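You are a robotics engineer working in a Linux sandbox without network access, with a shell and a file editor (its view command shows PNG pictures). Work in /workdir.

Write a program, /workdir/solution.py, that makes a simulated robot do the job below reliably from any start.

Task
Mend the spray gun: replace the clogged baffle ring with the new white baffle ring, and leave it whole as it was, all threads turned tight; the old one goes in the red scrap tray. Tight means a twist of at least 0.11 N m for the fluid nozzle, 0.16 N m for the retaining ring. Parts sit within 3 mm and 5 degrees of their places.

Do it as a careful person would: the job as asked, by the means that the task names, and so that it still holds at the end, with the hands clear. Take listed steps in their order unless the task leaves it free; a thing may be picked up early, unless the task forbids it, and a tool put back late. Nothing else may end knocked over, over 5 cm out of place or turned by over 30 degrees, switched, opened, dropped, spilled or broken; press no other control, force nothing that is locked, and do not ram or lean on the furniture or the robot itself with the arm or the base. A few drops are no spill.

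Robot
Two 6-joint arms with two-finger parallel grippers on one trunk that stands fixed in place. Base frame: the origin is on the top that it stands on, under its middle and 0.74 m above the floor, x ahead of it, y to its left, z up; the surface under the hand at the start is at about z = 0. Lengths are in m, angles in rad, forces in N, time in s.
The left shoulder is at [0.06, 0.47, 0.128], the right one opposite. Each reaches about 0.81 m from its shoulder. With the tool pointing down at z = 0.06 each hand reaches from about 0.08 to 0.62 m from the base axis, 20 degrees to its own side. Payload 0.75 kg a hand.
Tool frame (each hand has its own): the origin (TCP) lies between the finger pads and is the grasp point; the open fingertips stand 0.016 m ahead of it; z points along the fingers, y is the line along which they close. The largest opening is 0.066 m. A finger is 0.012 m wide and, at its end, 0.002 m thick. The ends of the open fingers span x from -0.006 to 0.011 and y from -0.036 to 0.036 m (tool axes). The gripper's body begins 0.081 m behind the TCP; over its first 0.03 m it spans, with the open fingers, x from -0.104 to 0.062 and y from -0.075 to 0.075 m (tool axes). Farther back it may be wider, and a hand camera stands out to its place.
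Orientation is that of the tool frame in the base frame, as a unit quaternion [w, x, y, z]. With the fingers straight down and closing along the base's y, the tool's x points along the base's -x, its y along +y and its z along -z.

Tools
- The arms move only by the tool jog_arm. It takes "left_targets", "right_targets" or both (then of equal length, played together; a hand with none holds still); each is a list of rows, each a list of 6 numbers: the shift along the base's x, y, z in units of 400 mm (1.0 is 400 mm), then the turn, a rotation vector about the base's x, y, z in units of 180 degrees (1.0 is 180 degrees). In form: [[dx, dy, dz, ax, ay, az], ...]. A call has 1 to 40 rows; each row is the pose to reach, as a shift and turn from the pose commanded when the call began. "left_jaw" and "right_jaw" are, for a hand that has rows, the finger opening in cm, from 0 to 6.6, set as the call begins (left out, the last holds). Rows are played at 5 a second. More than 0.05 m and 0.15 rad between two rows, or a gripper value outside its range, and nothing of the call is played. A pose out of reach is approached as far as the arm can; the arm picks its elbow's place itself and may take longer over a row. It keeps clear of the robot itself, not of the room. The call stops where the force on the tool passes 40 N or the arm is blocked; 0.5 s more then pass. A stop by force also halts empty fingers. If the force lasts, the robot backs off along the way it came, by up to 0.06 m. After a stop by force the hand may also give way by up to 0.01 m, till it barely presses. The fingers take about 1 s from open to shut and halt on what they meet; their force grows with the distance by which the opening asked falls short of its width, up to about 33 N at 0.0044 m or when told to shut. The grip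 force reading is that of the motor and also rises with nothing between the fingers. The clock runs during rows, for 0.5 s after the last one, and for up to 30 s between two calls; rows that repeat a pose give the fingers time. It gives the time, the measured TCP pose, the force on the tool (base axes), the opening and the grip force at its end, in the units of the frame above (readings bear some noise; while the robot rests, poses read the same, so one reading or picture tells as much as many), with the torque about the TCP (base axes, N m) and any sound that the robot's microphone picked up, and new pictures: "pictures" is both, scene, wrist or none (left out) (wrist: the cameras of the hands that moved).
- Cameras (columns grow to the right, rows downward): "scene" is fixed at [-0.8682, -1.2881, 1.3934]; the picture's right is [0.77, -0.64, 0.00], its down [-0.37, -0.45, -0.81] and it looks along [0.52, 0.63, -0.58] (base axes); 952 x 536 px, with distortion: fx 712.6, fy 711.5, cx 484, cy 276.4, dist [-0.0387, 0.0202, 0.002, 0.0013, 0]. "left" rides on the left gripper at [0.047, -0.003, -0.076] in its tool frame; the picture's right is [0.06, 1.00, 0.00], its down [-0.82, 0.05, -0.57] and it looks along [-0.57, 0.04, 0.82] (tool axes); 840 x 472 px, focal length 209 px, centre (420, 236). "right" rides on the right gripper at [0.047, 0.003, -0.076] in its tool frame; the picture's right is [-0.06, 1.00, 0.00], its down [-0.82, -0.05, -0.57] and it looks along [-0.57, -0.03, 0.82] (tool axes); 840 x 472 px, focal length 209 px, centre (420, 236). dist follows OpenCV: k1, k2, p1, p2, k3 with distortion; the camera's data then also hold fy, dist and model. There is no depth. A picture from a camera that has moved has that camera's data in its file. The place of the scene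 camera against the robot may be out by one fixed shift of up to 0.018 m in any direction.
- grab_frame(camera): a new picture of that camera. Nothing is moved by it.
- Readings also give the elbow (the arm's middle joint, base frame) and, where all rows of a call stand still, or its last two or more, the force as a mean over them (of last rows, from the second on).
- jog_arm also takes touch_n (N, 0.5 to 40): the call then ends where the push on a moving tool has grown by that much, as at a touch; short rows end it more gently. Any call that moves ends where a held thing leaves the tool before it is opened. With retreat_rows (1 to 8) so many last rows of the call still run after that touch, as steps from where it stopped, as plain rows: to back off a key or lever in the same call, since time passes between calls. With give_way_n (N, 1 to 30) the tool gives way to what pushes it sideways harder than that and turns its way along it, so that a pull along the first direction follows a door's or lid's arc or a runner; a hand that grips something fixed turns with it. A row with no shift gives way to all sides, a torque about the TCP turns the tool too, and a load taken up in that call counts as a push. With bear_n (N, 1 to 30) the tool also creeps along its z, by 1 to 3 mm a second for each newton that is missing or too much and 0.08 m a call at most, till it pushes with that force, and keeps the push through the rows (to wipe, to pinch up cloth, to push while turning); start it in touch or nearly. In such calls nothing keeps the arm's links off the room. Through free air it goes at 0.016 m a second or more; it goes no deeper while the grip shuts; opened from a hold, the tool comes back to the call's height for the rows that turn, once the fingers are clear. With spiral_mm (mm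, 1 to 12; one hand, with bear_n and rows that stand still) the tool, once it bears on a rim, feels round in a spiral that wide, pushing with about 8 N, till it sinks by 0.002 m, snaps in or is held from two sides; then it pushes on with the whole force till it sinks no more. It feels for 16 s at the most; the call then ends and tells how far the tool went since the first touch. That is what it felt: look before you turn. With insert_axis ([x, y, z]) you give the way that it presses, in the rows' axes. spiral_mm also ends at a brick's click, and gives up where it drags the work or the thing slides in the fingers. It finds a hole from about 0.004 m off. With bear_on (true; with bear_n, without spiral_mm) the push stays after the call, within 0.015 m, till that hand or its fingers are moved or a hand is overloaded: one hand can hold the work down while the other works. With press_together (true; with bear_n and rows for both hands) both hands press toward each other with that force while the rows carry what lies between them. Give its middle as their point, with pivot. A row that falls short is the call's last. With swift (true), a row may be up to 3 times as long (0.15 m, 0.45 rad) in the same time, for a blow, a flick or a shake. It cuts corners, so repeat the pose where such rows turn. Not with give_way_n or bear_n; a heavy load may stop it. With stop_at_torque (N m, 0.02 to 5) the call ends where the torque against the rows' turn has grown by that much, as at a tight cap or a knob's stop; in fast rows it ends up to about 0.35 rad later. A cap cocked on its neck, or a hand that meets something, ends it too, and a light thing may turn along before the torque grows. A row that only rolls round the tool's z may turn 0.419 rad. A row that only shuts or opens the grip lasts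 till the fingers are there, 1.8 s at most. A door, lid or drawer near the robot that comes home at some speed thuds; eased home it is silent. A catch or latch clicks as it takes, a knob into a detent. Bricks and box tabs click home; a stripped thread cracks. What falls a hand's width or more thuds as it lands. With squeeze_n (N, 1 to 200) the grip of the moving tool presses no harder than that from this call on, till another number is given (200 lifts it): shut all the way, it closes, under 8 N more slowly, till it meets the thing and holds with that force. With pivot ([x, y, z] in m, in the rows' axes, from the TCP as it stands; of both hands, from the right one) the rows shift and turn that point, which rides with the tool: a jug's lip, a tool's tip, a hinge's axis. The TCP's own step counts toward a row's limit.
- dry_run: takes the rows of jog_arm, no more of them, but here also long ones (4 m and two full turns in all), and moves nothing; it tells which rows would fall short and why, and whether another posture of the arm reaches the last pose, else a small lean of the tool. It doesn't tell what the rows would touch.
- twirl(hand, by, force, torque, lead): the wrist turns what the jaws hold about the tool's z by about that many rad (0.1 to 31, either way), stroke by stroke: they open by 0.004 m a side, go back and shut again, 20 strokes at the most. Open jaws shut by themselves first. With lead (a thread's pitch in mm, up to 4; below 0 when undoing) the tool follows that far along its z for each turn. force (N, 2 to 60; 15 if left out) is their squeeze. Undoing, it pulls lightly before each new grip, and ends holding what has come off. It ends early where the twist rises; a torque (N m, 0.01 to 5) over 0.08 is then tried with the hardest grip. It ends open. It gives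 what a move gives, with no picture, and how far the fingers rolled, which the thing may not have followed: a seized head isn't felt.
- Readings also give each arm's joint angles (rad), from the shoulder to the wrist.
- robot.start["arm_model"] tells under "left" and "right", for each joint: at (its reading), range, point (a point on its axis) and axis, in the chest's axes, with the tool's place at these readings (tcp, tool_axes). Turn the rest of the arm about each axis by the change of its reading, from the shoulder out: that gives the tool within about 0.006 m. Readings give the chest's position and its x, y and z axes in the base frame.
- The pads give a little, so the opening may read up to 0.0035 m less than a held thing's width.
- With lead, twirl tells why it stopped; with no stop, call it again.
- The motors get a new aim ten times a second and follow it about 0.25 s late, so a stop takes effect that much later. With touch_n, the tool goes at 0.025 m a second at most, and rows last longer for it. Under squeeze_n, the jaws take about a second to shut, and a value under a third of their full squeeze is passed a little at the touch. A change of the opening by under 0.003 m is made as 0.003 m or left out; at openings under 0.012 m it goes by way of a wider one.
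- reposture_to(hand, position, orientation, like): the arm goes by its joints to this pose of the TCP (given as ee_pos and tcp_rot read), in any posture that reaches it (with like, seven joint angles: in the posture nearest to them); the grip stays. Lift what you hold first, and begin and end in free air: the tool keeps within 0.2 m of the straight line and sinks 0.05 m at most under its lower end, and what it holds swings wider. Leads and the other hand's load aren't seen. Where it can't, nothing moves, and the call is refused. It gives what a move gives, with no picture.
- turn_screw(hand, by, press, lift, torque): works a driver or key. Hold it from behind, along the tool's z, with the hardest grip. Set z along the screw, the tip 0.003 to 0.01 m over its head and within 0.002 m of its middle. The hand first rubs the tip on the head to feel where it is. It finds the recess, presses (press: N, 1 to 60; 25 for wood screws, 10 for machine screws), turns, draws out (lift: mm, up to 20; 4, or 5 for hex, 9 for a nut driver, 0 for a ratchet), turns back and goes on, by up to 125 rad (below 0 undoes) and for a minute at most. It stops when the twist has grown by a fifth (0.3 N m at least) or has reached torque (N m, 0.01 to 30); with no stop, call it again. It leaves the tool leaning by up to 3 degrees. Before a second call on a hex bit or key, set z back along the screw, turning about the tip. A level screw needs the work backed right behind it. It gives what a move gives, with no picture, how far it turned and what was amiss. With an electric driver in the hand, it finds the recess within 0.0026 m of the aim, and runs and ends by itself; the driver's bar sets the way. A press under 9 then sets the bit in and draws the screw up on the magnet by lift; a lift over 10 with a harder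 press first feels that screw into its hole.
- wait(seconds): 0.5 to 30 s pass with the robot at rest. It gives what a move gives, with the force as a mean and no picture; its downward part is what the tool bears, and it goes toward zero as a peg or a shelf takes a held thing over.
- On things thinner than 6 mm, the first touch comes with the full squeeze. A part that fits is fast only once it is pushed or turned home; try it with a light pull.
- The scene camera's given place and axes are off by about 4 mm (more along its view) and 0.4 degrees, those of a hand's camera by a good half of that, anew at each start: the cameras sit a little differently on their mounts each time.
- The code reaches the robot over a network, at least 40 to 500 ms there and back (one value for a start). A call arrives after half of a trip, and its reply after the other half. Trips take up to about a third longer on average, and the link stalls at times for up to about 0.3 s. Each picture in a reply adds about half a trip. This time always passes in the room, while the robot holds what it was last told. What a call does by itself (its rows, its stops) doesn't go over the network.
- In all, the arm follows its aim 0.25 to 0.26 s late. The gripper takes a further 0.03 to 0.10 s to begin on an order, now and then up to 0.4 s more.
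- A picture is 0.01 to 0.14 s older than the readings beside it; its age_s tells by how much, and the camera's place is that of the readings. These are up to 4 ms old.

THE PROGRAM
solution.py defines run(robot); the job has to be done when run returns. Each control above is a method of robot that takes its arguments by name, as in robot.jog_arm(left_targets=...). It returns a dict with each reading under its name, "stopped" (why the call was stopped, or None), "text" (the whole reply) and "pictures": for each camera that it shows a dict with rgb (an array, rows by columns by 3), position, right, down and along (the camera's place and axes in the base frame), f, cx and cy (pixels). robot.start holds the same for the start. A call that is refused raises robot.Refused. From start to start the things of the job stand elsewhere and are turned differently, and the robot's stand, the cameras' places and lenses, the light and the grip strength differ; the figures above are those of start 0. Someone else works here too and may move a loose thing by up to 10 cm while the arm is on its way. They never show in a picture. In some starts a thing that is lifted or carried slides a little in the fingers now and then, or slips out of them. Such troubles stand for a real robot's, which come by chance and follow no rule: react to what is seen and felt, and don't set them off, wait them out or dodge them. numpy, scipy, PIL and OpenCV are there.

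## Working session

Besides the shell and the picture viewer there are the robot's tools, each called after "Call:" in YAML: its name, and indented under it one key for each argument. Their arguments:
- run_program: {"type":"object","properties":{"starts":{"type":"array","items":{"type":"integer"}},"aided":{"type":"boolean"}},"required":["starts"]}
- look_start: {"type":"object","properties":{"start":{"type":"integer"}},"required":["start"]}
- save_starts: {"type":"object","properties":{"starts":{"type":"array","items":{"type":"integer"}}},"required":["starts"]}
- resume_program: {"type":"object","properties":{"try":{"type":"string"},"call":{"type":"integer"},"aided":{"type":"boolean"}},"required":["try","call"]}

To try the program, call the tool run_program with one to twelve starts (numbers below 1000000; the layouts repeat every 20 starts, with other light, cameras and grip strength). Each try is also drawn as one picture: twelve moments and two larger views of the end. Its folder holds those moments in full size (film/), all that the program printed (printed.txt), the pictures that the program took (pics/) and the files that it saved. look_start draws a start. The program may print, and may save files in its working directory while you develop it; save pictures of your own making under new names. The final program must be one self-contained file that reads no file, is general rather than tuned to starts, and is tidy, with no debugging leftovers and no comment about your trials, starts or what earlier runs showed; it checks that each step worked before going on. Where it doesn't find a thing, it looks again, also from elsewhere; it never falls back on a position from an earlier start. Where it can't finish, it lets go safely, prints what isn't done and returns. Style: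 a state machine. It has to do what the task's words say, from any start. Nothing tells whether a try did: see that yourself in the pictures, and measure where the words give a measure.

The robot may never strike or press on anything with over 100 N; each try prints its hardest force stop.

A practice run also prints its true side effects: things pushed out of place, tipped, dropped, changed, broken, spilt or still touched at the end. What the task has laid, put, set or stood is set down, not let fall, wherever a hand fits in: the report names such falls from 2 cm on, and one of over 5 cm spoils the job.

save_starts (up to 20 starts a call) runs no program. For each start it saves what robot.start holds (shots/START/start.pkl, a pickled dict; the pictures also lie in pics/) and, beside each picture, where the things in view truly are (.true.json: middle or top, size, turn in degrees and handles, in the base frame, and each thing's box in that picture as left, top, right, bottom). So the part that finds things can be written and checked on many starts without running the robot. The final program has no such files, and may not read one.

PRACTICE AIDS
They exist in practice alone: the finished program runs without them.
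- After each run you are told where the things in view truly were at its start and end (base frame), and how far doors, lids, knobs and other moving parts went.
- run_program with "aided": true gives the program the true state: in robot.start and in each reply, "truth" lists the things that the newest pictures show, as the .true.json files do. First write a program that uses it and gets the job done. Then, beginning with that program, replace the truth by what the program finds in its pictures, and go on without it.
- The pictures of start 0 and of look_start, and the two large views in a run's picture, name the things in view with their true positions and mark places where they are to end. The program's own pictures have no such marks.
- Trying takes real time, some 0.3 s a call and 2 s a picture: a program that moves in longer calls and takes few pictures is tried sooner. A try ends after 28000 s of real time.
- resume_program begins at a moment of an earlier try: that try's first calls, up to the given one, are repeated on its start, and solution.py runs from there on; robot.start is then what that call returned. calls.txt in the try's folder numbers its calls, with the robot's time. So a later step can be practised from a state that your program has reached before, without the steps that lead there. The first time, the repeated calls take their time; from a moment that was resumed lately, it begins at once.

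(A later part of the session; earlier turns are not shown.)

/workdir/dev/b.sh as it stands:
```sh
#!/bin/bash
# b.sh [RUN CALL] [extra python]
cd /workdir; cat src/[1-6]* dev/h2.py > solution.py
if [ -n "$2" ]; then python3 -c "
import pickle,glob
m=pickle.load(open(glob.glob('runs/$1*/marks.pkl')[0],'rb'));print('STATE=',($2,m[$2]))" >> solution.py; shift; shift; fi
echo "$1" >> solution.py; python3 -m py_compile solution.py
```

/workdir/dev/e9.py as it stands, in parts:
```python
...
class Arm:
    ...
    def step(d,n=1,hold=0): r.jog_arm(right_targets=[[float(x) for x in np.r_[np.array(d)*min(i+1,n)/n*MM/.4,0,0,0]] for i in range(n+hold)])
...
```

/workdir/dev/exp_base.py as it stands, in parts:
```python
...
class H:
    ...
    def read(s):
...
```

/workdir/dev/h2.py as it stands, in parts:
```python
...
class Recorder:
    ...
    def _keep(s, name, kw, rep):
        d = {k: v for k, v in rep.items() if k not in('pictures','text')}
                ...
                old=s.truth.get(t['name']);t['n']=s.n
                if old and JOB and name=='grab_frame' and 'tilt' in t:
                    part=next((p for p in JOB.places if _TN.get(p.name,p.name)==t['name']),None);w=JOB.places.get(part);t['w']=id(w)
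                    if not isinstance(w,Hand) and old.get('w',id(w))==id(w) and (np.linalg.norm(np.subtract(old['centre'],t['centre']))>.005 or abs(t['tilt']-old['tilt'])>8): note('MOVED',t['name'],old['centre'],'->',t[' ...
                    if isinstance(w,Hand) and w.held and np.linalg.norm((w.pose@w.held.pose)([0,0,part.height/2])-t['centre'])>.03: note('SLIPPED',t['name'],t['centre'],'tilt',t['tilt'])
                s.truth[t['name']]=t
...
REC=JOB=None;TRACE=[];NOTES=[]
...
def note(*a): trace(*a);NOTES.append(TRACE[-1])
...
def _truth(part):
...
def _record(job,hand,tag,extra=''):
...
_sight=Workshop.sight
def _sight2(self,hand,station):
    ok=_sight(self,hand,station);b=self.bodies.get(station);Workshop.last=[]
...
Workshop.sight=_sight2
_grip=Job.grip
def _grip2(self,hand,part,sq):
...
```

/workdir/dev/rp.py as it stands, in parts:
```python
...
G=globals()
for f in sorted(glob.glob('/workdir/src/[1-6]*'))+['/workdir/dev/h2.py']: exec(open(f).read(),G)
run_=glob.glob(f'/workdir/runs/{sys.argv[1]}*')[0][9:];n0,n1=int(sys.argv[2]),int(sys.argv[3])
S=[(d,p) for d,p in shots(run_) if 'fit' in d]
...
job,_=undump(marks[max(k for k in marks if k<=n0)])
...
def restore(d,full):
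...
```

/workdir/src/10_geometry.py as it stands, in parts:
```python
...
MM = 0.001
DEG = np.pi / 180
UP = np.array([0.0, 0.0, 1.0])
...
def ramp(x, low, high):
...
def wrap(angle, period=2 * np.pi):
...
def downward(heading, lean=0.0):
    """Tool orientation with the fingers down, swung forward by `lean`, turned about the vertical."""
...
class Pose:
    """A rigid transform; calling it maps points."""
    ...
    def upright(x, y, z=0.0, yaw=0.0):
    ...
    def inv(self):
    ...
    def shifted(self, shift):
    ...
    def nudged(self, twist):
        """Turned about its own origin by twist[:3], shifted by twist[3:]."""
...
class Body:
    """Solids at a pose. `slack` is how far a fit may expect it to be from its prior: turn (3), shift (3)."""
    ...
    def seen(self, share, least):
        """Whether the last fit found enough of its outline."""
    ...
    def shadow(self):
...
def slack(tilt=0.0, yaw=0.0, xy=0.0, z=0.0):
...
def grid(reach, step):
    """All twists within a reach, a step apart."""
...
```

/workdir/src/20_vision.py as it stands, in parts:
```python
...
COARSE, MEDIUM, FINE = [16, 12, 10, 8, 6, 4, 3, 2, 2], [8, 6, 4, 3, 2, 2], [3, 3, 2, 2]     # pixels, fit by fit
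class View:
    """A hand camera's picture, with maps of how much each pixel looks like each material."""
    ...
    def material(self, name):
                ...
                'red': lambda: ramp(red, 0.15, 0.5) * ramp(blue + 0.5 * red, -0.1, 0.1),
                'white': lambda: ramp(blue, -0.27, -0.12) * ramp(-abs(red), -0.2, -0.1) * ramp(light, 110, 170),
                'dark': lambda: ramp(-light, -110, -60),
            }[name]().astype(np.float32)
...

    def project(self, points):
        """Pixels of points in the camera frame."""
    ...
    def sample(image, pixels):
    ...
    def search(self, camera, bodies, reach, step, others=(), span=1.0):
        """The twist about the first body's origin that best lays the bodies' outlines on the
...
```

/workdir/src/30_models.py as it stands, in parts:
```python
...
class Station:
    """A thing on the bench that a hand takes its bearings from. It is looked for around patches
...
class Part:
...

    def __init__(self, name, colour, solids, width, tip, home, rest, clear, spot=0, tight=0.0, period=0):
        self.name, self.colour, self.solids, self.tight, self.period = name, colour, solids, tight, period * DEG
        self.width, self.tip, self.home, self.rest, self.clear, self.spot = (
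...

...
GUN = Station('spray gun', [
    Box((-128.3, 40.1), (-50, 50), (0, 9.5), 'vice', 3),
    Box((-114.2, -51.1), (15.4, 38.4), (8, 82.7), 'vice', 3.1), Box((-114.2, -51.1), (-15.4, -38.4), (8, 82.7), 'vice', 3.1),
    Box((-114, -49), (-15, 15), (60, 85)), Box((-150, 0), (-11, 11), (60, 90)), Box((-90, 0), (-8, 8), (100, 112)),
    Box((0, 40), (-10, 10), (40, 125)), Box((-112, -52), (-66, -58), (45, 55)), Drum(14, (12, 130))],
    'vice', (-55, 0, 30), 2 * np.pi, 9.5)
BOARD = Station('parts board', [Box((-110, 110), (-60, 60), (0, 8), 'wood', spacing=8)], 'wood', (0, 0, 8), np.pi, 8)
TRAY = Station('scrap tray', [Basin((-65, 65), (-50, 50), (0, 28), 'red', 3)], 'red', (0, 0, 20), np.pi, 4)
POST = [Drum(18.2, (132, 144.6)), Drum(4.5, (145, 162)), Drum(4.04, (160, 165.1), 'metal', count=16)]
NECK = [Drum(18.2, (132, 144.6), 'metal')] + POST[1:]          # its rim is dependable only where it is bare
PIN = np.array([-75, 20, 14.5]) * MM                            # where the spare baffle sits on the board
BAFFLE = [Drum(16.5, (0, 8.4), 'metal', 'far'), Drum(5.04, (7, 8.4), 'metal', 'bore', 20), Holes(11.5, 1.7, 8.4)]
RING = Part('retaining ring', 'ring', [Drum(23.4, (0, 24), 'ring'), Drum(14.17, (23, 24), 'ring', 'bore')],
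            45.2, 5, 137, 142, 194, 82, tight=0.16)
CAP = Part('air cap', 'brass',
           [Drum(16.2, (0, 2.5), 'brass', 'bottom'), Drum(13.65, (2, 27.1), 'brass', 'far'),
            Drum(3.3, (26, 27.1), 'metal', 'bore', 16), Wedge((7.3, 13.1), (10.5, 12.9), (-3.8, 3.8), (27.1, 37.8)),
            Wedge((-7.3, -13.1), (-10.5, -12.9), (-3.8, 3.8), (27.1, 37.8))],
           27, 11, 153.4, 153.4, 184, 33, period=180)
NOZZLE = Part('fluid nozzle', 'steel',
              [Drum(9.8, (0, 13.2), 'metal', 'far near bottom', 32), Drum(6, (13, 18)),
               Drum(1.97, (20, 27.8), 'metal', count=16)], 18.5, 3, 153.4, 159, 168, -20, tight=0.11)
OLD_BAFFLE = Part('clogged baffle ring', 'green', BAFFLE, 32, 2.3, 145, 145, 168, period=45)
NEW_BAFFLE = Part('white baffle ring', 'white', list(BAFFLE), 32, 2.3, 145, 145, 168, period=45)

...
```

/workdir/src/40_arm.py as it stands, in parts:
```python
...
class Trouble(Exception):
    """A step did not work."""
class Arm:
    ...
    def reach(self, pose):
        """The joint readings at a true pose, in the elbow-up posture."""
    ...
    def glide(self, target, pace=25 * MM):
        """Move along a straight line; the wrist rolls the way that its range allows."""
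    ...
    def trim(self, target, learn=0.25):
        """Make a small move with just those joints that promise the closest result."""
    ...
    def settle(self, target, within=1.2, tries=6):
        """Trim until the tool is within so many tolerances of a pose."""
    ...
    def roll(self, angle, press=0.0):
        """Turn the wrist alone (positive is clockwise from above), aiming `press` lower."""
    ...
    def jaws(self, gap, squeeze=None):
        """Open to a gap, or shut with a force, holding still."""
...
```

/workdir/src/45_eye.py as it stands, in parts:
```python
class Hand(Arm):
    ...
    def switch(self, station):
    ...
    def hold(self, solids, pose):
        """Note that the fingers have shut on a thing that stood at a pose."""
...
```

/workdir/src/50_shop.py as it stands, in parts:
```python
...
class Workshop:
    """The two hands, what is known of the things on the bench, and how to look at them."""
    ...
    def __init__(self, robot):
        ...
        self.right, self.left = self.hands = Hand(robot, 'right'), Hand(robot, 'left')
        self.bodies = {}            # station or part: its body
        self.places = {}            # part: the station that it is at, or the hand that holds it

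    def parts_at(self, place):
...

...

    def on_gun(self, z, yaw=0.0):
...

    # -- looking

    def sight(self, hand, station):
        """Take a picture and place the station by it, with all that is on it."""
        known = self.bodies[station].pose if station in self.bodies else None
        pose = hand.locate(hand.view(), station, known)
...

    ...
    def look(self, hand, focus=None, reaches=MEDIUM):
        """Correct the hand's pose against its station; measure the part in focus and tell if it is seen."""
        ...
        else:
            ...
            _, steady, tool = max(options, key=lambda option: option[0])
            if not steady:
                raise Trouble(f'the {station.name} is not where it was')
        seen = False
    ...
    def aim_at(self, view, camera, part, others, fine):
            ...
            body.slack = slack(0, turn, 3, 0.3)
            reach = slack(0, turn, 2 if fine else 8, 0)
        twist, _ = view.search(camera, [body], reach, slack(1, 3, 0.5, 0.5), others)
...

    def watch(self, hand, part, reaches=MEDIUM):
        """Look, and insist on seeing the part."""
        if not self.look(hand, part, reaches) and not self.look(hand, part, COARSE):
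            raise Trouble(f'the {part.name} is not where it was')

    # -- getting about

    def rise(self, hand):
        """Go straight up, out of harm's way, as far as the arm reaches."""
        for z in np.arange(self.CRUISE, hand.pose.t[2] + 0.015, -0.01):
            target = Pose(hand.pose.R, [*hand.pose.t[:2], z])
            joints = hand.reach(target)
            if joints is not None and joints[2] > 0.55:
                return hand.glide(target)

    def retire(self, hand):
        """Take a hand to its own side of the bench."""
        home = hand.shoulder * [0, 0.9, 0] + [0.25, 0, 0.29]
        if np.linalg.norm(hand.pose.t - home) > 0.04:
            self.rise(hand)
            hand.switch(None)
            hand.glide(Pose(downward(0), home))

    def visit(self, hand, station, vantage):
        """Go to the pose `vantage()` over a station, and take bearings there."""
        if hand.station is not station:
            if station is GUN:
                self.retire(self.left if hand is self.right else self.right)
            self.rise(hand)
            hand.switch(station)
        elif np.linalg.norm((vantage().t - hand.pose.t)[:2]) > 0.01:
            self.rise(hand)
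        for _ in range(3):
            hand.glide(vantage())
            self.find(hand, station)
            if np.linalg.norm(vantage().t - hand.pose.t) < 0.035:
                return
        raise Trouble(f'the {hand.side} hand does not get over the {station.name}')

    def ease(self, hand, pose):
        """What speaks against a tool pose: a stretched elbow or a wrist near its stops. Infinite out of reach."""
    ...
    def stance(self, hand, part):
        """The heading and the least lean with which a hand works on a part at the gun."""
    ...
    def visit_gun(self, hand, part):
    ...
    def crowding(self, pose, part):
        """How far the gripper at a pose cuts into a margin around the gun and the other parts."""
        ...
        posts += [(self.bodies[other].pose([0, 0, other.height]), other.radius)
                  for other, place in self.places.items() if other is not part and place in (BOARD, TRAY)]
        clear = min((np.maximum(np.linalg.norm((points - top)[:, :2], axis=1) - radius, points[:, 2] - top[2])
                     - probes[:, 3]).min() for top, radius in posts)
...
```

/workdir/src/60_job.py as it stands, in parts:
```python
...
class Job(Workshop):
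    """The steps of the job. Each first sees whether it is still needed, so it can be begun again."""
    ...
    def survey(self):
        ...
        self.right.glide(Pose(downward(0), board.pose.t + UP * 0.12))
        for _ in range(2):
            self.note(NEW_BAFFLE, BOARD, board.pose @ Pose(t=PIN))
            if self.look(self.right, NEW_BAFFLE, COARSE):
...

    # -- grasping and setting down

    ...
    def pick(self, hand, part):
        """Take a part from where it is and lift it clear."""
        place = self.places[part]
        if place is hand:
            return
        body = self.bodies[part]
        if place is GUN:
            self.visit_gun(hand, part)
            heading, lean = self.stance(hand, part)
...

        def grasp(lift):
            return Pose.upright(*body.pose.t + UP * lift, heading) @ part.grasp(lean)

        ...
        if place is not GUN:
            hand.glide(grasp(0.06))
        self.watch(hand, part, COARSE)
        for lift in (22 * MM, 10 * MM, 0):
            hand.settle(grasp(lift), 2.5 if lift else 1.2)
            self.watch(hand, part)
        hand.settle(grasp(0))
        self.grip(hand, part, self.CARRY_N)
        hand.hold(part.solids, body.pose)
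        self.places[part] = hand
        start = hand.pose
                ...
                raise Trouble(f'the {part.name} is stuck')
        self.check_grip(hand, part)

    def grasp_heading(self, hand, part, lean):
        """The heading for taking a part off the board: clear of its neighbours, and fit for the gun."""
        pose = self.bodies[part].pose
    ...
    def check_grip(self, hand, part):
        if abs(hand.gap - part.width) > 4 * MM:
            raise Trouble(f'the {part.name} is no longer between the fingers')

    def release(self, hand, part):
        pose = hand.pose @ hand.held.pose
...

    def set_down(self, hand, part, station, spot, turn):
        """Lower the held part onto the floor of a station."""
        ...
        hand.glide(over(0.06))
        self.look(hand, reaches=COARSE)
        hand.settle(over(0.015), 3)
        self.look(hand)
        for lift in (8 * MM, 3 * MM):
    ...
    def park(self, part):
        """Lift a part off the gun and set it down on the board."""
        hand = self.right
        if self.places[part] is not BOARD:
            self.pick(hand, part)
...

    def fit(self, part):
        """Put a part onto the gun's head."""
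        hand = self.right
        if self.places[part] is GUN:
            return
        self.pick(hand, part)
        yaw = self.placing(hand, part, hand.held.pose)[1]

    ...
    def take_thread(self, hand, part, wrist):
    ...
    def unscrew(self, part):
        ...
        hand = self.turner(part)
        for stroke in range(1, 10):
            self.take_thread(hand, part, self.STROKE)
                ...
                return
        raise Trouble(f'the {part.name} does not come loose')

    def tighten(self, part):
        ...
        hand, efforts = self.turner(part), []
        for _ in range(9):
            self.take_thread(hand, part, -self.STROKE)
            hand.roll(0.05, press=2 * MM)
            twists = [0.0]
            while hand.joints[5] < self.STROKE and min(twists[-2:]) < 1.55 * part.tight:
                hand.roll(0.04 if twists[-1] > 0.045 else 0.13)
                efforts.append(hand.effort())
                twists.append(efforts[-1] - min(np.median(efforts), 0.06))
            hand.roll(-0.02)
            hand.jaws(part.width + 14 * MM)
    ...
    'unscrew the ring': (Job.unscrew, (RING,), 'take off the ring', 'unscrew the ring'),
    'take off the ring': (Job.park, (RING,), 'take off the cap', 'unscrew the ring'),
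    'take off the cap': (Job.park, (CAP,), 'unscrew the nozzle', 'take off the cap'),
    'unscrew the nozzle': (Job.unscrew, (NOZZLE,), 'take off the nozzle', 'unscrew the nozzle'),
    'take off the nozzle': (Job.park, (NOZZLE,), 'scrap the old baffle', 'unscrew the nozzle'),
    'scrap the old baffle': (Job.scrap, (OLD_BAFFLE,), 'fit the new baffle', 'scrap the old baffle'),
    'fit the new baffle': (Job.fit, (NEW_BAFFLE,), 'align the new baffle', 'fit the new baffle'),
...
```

```bash
cd /workdir && python3 - <<'E'
def sub(p,*pairs):
    s=open(p).read()
    for a,b in pairs:
        if isinstance(a,tuple):
            i=s.index(a[0]);j=s.index(a[1],i) if a[1] else len(s);s=s[:i]+b+s[j:]
        else:
            assert a in s,a
            s=s.replace(a,b)
    open(p,'w').write(s)
import inspect
open('dev/sub.py','w').write('''def sub(p,*pairs):
    p='/workdir/'+p;s=open(p).read()
    for a,b in pairs:
        if isinstance(a,tuple):
            i=s.index(a[0]);j=s.index(a[1],i) if a[1] else len(s);s=s[:i]+b+s[j:]
        else:
            assert a in s,a
            s=s.replace(a,b)
    open(p,'w').write(s)
''')
sub('src/30_models.py',
("POST = [","BENCH = Station('bench', [], None, (0, 0, 0), 0, 0)\nPOST = ["),
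("45.2, 5, 137, 142, 194, 82","45.2, 5, 136.3, 141.3, 194, 82"),
("27, 11, 153.4, 153.4, 184","27, 11, 152.8, 152.8, 184"),
("18.5, 3, 153.4, 159, 168","18.5, 3, 152.8, 157.3, 168"),
("def __init__(self, name, colour, solids, width","def __init__(self, name, solids, width"),
("self.name, self.colour, self.solids, self.tight, self.period = name, colour, solids, tight, period * DEG","self.name, self.solids, self.tight, self.period = name, solids, tight, period * DEG"),
("'retaining ring', 'ring', ","'retaining ring', "),("'air cap', 'brass',","'air cap',"),("'fluid nozzle', 'steel',","'fluid nozzle',"),
("'clogged baffle ring', 'green', ","'clogged baffle ring', "),("'white baffle ring', 'white', ","'white baffle ring', "))
sub('src/20_vision.py',("""                'white': lambda: ramp(blue, -0.27, -0.12) * ramp(-abs(red), -0.2, -0.1) * ramp(light, 110, 170),
""",""))
sub('src/50_shop.py',
("""        self.bodies = {}            # station or part: its body
        self.places = {}            # part: the station that it is at, or the hand that holds it
""","""        self.bodies = {BENCH: Body([], Pose())}     # station or part: its body
        self.places = {}                            # part: its station, the hand that holds it, or None if lost
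"""),
("""    # -- looking
""","""    def support(self, point):
        \"\"\"Where a part at a point of the bench would belong, and at what height it would lie.\"\"\"
        for station in (BOARD, TRAY, GUN):
            plate, local = station.solids[0], self.bodies[station].pose.inv()(point)
            if station is BOARD and np.linalg.norm((local - PIN)[:2]) < 6 * MM:
                return BOARD, PIN[2]
            if (plate.low < local)[:2].all() and (local < plate.high)[:2].all():
                return BENCH if station is GUN else station, station.floor
        return BENCH, 0.0

    def clearance(self, part, point):
        \"\"\"The room between a part at a point of the bench and the other small things there.\"\"\"
        others = [(self.bodies[other].pose.t, other.radius) for other, place in self.places.items()
                  if other is not part and place in (BOARD, TRAY, BENCH)]
        if part is not NEW_BAFFLE:
            others.append((self.bodies[BOARD].pose(PIN), PIN_RADIUS))
        return min((np.linalg.norm((middle - point)[:2]) - radius - part.radius for middle, radius in others), default=1)

    # -- looking
"""),
("""        \"\"\"Take a picture and place the station by it, with all that is on it.\"\"\"
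""","""        \"\"\"Take a picture and place the station by it, with all that is on it. Over the bare bench,
        the nearest station, if in sight, serves to level the hand.\"\"\"
        if station is BENCH:
            self.sight(hand, min((BOARD, TRAY, GUN), key=lambda near: np.linalg.norm(self.bodies[near].pose.t - hand.pose.t)))
            return True
"""),
("            if not steady:\n","            if not steady and station is not BENCH:\n"),
(("    def watch(self","    # -- getting about"),'''    def watch(self, hand, part, reaches=MEDIUM):
        """Look, and insist on seeing the part."""
        if not self.look(hand, part, reaches) and not self.look(hand, part, COARSE):
            if self.places[part] is not GUN:
                self.places[part] = None
            raise Trouble(f'the {part.name} is not where it was')

    def spot(self, hand, part):
        """Search the bench under the camera for a part, and note where it lies."""
        view, camera, guesses = hand.view(), hand.camera, []
        scenery = [self.bodies[GUN].shadow()]
        for tile in grid(slack(xy=150), slack(xy=30)):
            point = (camera.t + hand.pose.t) / 2 + tile[3:]
            body = Body(part.solids, Pose(t=[*point[:2], self.support(point)[1]]))
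            twist, score = view.search(camera, [body], slack(xy=16), slack(xy=2), scenery, span=1.5)
            guesses.append((score, body.pose.nudged(twist).t))
        guesses = [guess for guess in guesses if self.clearance(part, guess[1]) > -8 * MM]
        fits = []
        for _, point in sorted(guesses, key=lambda guess: -guess[0])[:6]:
            body = Body(part.solids, Pose(t=[*point[:2], self.support(point)[1]]), slack(0, 5 * bool(part.period), 3, 3))
            twist, _ = view.search(camera, [body], slack(0, part.period / 2 / DEG, 3), slack(1, 5, 0.75), scenery)
            body.pose = body.pose.nudged(twist)
            view.fit(hand.pose, hand.mount, slack(), [body] + scenery, FINE)
            if body.seen(0.55, 20):
                fits.append((body.support - 0.4 * body.edges, body.pose))
        if fits:
            pose = max(fits, key=lambda fit: fit[0])[1]
            place, z = self.support(pose.t)
            point = camera.t + (pose.t - camera.t) * (camera.t[2] - z) / (camera.t[2] - pose.t[2])
            self.note(part, place, Pose.upright(*point, pose.yaw))
        return bool(fits)

    def review(self, hand):
        """See that the parts at the hand's station are still in their places; look round for those that are not."""
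        for part in self.parts_at(hand.station):
            if not self.look(hand, part, COARSE) and self.bodies[part].edges > 25 and not self.spot(hand, part):
                self.places[part] = None

    def seek(self, hand, part):
        """Search for a lost part: where it was last, then ever farther from there."""
        last = self.bodies[part].pose
        if np.linalg.norm(last.t - self.on_gun(part.clear).t) < 0.08:
            self.visit_gun(hand, part)
            for z in np.arange(part.rest, part.clear, 10 * MM):
                self.note(part, GUN, Pose.upright(*self.on_gun(z).t, last.yaw))
                if self.look(hand, part, COARSE) and self.bodies[part].seen(0.55, 20):
                    return
            self.note(part, None, last)
        points = [last.t + step[3:] for step in grid(slack(xy=360), slack(xy=90))]
        points = [point[:2] for point in points if 0.08 < point[0] < 0.38 and abs(point[1]) < 0.5]
        for point in sorted(points, key=lambda point: np.linalg.norm(point - last.t[:2])):
            poses = [Pose(downward(heading), [*point, z]) for z in (0.12, self.CRUISE)
                     for heading in np.roll([0.0, 90, -90], int(point.sum() / 0.09)) * DEG]
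            for pose in [pose for pose in poses if self.ease(hand, pose) < 2 and not self.crowding(pose, RING)][:1]:
                self.rise(hand)
                hand.switch(BENCH)
                hand.glide(Pose(pose.R, [*point, self.CRUISE]))
                hand.glide(pose)
                self.sight(hand, BENCH)
                if self.spot(hand, part):
                    return
        raise Trouble(f'the {part.name} is nowhere to be seen')

'''),
("            reach = slack(0, turn, 2 if fine else 8, 0)","            reach = slack(0, turn, 2 if fine else 10, 0)"),
("if other is not part and place in (BOARD, TRAY)]\n        clear","if other is not part and place in (BOARD, TRAY, BENCH)]\n        posts.append((self.bodies[BOARD].pose(PIN + UP * 7 * MM), PIN_RADIUS * (part is not NEW_BAFFLE)))\n        clear"),
)
sub('src/30_models.py',("on the board\n","on the board\nPIN_RADIUS = 7.5 * MM\n"))
sub('src/60_job.py',
(("        for _ in range(2):\n            self.note(NEW_BAFFLE","    # -- grasping"),'''        self.look(self.right, reaches=COARSE)
        view = self.right.view()
        ends = view.project(self.right.camera.inv()(board.pose([PIN, PIN * [-1, -1, 1]])))
        wood = view.sample(cv2.blur(view.material('wood'), (9, 9)), ends[None])[0]
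        board.pose = board.pose @ Pose.upright(0, 0, 0, np.pi * wood.argmin())
        self.note(NEW_BAFFLE, BOARD, board.pose @ Pose(t=PIN))
        self.review(self.right)

'''),
(("        place = self.places[part]\n        if place is hand","        def grasp(lift)"),'''        if self.places[part] is hand:
            return
        if self.places[part] is None:
            self.seek(hand, part)
        place = self.places[part]
        if place is GUN:
            self.visit_gun(hand, part)
            heading, lean = self.stance(hand, part)
        else:
            lean = self.stance(hand, part)[1] if part is not OLD_BAFFLE else 0.0
            heading = self.grasp_heading(hand, part, lean)
            self.visit(hand, place, lambda: Pose(downward(heading, lean), [*self.bodies[part].pose.t[:2], 0.2]))

'''),
("return Pose.upright(*body.pose.t + UP * lift, heading) @ part.grasp(lean)","return Pose.upright(*self.bodies[part].pose.t + UP * lift, heading) @ part.grasp(lean)"),
("""            hand.glide(grasp(0.06))
        self.watch(hand, part, COARSE)
""","""            hand.glide(grasp(0.06))
        if place is BENCH:
            self.spot(hand, part)
        self.watch(hand, part, COARSE)
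"""),
("""        hand.hold(part.solids, body.pose)
""","""        body = self.bodies[part]
        hand.hold(part.solids, body.pose)
"""),
("""        if abs(hand.gap - part.width) > 4 * MM:
            raise Trouble(f'the {part.name} is no longer between the fingers')
""","""        if abs(hand.gap - part.width) > 4 * MM:
            raise Trouble(f'the {part.name} is no longer between the fingers')
        self.bodies[part].pose = hand.pose @ hand.held.pose
"""),
(("    def set_down(","    def fit(self"),'''    def free_spot(self, part, station):
        """A place in a station's frame with room for a part, as near to its usual one as may be."""
        spots = [step[3:] for step in grid([0, 0, 0, 0.085, 0.03, 0], [1, 1, 1, 0.017, 0.015, 1])] if station is BOARD else []
        usual = np.array([part.spot, 0, 0])

        def cost(spot):
            return np.linalg.norm(spot - usual) + 20 * max(0, 10 * MM - self.clearance(part, self.bodies[station].pose(spot)))

        return min([usual] + spots, key=cost) + UP * station.floor

    def set_down(self, hand, part, station):
        """Lower the held part onto the floor of a station."""
        def over(lift, yaw):
            return self.bodies[station].pose @ Pose.upright(*spot + UP * lift, yaw) @ hand.held.pose.inv()

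        def cost(yaw):
            tool = over(0, yaw)
            awkward = abs(np.cos(tool.yaw - self.bodies[TRAY].pose.yaw)) if station is TRAY else 0.2 * abs(wrap(tool.yaw - 0.7))
            return self.crowding(tool, part) + self.ease(hand, tool) + awkward

        spot = self.free_spot(part, station)
        turn = min(np.arange(0, 360, 15) * DEG, key=cost)
        self.visit(hand, station, lambda: Pose(over(0, turn).R, [*over(0, turn).t[:2], 0.2]))
        self.check_grip(hand, part)
        hand.glide(over(0.06, turn))
        self.look(hand, reaches=COARSE)
        self.review(hand)
        if (spot != self.free_spot(part, station)).any():
            raise Trouble(f'the place for the {part.name} is taken')
        hand.settle(over(0.015, turn), 3)
        self.look(hand)
        for lift in (8 * MM, 3 * MM):
            hand.trim(over(lift, turn))
        self.look(hand, reaches=FINE)
        hand.trim(over(-1.5 * MM, turn), learn=0)
        self.check_grip(hand, part)
        self.release(hand, part)
        body = self.bodies[part]
        body.pose = Pose.upright(*body.pose.t[:2], station.floor, body.pose.yaw)
        hand.glide(hand.pose.shifted(UP * 0.04))
        self.watch(hand, part)

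    def put_away(self, part, station):
        """Lift a part off the gun and set it down on the board or in the tray."""
        hand = self.left if station is TRAY else self.right
        if self.places[part] is None:
            self.seek(hand, part)
        if self.places[part] is not station:
            self.pick(hand, part)
            self.set_down(hand, part, station)

'''),
("""        if self.places[part] is GUN:
            return
        self.pick(hand, part)
        yaw =""","""        if self.places[part] is None:
            self.seek(hand, part)
        if self.places[part] is GUN and self.bodies[part].pose.t[2] < part.rest + 3 * MM:
            return
        self.pick(hand, part)
        yaw ="""),
("""        if self.places[part] is hand:
            return
        if self.places[part] is None:
            self.seek(hand, part)
        place = self.places[part]
""","""        place = self.places[part]
        if place is hand:
            return
"""),
("""        self.look(hand, reaches=COARSE)
        for _ in range(4):
            hand.settle(over(part.clear + 5""","""        self.check_grip(hand, part)
        self.look(hand, reaches=COARSE)
        for _ in range(4):
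            hand.settle(over(part.clear + 5"""),
(("        for stroke in range(1, 10):","        raise Trouble(f'the {part.name} does not come loose"),'''        for _ in range(9):
            before = self.bodies[part].pose.t[2]
            self.take_thread(hand, part, self.STROKE)
            hand.roll(-2 * self.STROKE)
            hand.jaws(part.width + 14 * MM)
            self.watch(hand, part)
            if part.rest - 2 * MM < self.bodies[part].pose.t[2] < before + 0.45 * MM:
                return
'''),
("(Job.park, (RING,)","(Job.put_away, (RING, BOARD)"),("(Job.park, (CAP,)","(Job.put_away, (CAP, BOARD)"),("(Job.park, (NOZZLE,)","(Job.put_away, (NOZZLE, BOARD)"),
("(Job.scrap, (OLD_BAFFLE,)","(Job.put_away, (OLD_BAFFLE, TRAY)"),
)
sub('dev/h2.py',("if old and JOB and name=='grab_frame' and 'tilt' in t:","if old and JOB and 'tilt' in t:"),
("if isinstance(w,Hand) and w.held and np","if isinstance(w,Hand) and w.held and name=='grab_frame' and np"),
("abs(t['tilt']-old['tilt'])>8)","abs(t['tilt']-old['tilt'])>12)"),
("_grip=Job.grip","""_spot=Workshop.spot
def _spot2(self,hand,part):
    ok=_spot(self,hand,part);_record(self,hand,'spot',f'{part.name} {ok} {self.bodies[part].pose.t/MM}'+_truth(part));NOTES.append(TRACE[-1]);return ok
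Workshop.spot=_spot2
_grip=Job.grip"""))
E
sed -i 's/def _sight2(self,hand,station):/def _sight2(self,hand,station):\n    if station is BENCH: return _sight(self,hand,station)/' dev/h2.py
dev/b.sh 'TROUBLES=3'
cat > dev/t6.py <<'E'
# spot test on recorded pictures: t6.py RUN PART n n n
import sys;a=sys.argv[:];sys.argv=[a[0],a[1],a[3],'0']
src=open('/workdir/dev/rp.py').read().split("restore(S[i-1][0],True)")[0];exec(src)
import time
job.bodies[BENCH]=Body([],Pose())
for d,p in S:
    if d['n'] in map(int,a[3:]):
        REC.n=d['n'];REC.p=p;REC.pic={};REC.truth={t['name']:dict(t,n=d['n']) for t in d.get('truth') or [] if 'centre' in t}
        h=restore(d,True)
        for part in eval(a[2]):
            t=time.time();pl=job.places[part];b=job.bodies[part];job.spot(h,part);print(TRACE[-1][:110],'%.1fs'%(time.time()-t));job.places[part]=pl;job.bodies[part]=b
E
python3 dev/t6.py 029_start4 '[NOZZLE,CAP,RING]' 321 324 346
```

```text
 321 r spot fluid nozzle True [ 260.8 -218.5    8. ] true [ 263. -220.] z8 y25 t0 rel[-17.7   1.  201. ] h74 N 0.4s
 321 r spot air cap True [ 276.7 -268.5    8. ] true [ 279. -271.] z8 y16 t0 rel[-17.7   1.  201. ] h74 CAP17/ 0.8s
 321 r spot retaining ring True [ 294.3 -312.9    8. ] true [ 296. -315.] z8 y177 t0 rel[-17.7   1.  201. ] h7 0.4s
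 324 r spot fluid nozzle False [ 261.4 -218.3    7.9] true [ 293. -213.] z8 y26 t0 rel[-23.2   0.8  86.3] h76  0.3s
 324 r spot air cap True [ 277.  -268.7    8. ] true [ 279. -271.] z8 y16 t0 rel[-23.2   0.8  86.3] h76 CAP1/4 0.6s
 324 r spot retaining ring True [ 294.7 -312.9    8. ] true [ 296. -315.] z8 y177 t0 rel[-23.2   0.8  86.3] h7 0.3s
 346 r spot fluid nozzle False [ 262.7 -218.6    7.9] true [ 293. -213.] z8 y26 t0 rel[-23.5   3.3  85.5] h75  0.3s
 346 r spot air cap True [ 278.4 -269.2    8. ] true [ 279. -271.] z8 y16 t0 rel[-23.5   3.3  85.5] h75 CAP16/ 0.6s
 346 r spot retaining ring True [ 295.9 -313.4    8. ] true [ 296. -315.] z8 y177 t0 rel[-23.5   3.3  85.5] h7 0.3s
```

```bash
cd /workdir && cat > dev/t7.py <<'E'
import sys;a=sys.argv[:];sys.argv=[a[0],a[1],a[3],'0']
src=open('/workdir/dev/rp.py').read().split("restore(S[i-1][0],True)")[0];exec(src)
job.bodies[BENCH]=Body([],Pose())
_s=View.search;_f=View.fit
def s2(self,cam,b,reach,step,*x,**k):
    r=_s(self,cam,b,reach,step,*x,**k)
    if reach[3]>.012: SC.append((round(r[1],2),(b[0].pose.nudged(r[0]).t[:2]/MM).round()))
    return r
def f2(self,*x,**k):
    r=_f(self,*x,**k);b=x[3][0];print('  fit',b.pose.t/MM,'%.0f/%.0f'%(b.support,b.edges));return r
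View.search=s2;View.fit=f2
for d,p in S:
    if d['n'] in map(int,a[3:]):
        REC.n=d['n'];REC.p=p;REC.pic={};REC.truth={t['name']:dict(t,n=d['n']) for t in d.get('truth') or [] if 'centre' in t}
        h=restore(d,True);SC=[];part=eval(a[2]);job.spot(h,part);print(TRACE[-1][:90]);print(sorted(SC,key=lambda s:-s[0])[:9])
E
python3 dev/t7.py 029_start4 NOZZLE 321 324; python3 dev/ov2.py 029_start4 '[221,321]' '(370,110,470,210)' 6 raw
```

```text
  fit [ 260.8 -218.7    9.3] 45/62
  fit [240.  -90.3  -1.7] 21/54
  fit [ 259.1 -229.2    8.3] 16/61
  fit [ 277.5 -242.8    8.2] 11/61
  fit [ 340.8 -317.5    7.9] 10/63
  fit [ 255.7 -142.     8.4] 19/61
 321 r spot fluid nozzle True [ 260.8 -218.5    8. ] true [ 263. -220.] z8 y25 t0 rel[-17.
[(np.float64(0.4), array([ 263., -165.])), (np.float64(0.4), array([ 263., -165.])), (np.float64(0.26), array([ 259., -219.])), (np.float64(0.23), array([ 275., -269.])), (np.float64(0.21), array([ 293., -313.])), (np.float64(0.2), array([ 291., -315.])), (np.float64(0.19), array([241., -89.])), (np.float64(0.16), array([ 265., -269.])), (np.float64(0.15), array([ 299., -311.]))]
  fit [ 287.3 -214.9   10.1] 22/41
  fit [ 271.6 -294.5    7.3] 8/44
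  fit [ 285.6 -220.2    8.7] 17/61
  fit [241.8 -88.    0. ] 13/27
  fit [ 312.7 -184.4    8. ] 0/0
  fit [ 340.5 -225.9   -0.4] 6/57
 324 r spot fluid nozzle False [ 261.4 -218.3    7.9] true [ 293. -213.] z8 y26 t0 rel[-23
[(np.float64(0.28), array([ 263., -166.])), (np.float64(0.19), array([ 277., -268.])), (np.float64(0.18), array([ 265., -162.])), (np.float64(0.18), array([ 287., -214.])), (np.float64(0.16), array([ 267., -270.])), (np.float64(0.13), array([243., -88.])), (np.float64(0.13), array([ 273., -294.])), (np.float64(0.13), array([ 285., -220.])), (np.float64(0.11), array([ 247., -110.]))]
```

View /workdir/v/a.png

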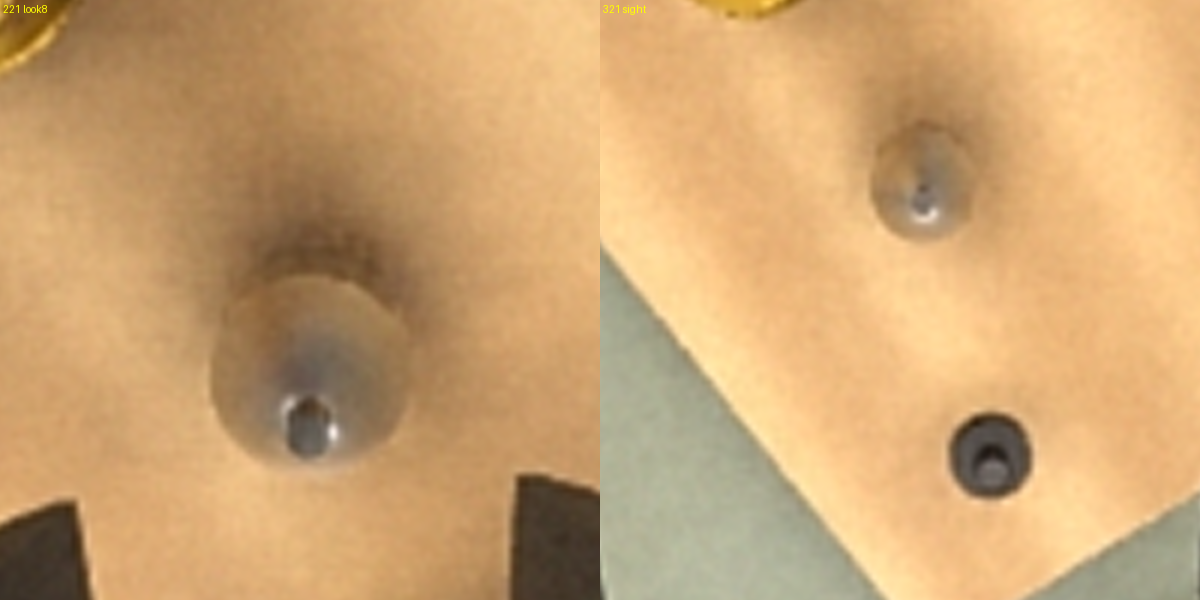

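```bash
cd /workdir && python3 - <<'E'
import sys;sys.path.insert(0,'dev')
from sub import sub
sub('src/50_shop.py',("            if body.seen(0.55, 20):\n                fits","            if body.seen(0.5, 20):\n                fits"),
("        points = [last.t + step[3:]","        self.rise(hand)\n        hand.jaws(0.066)\n        points = [last.t + step[3:]"))
E
dev/b.sh 'TROUBLES=3'
```

```text
(no output)
```

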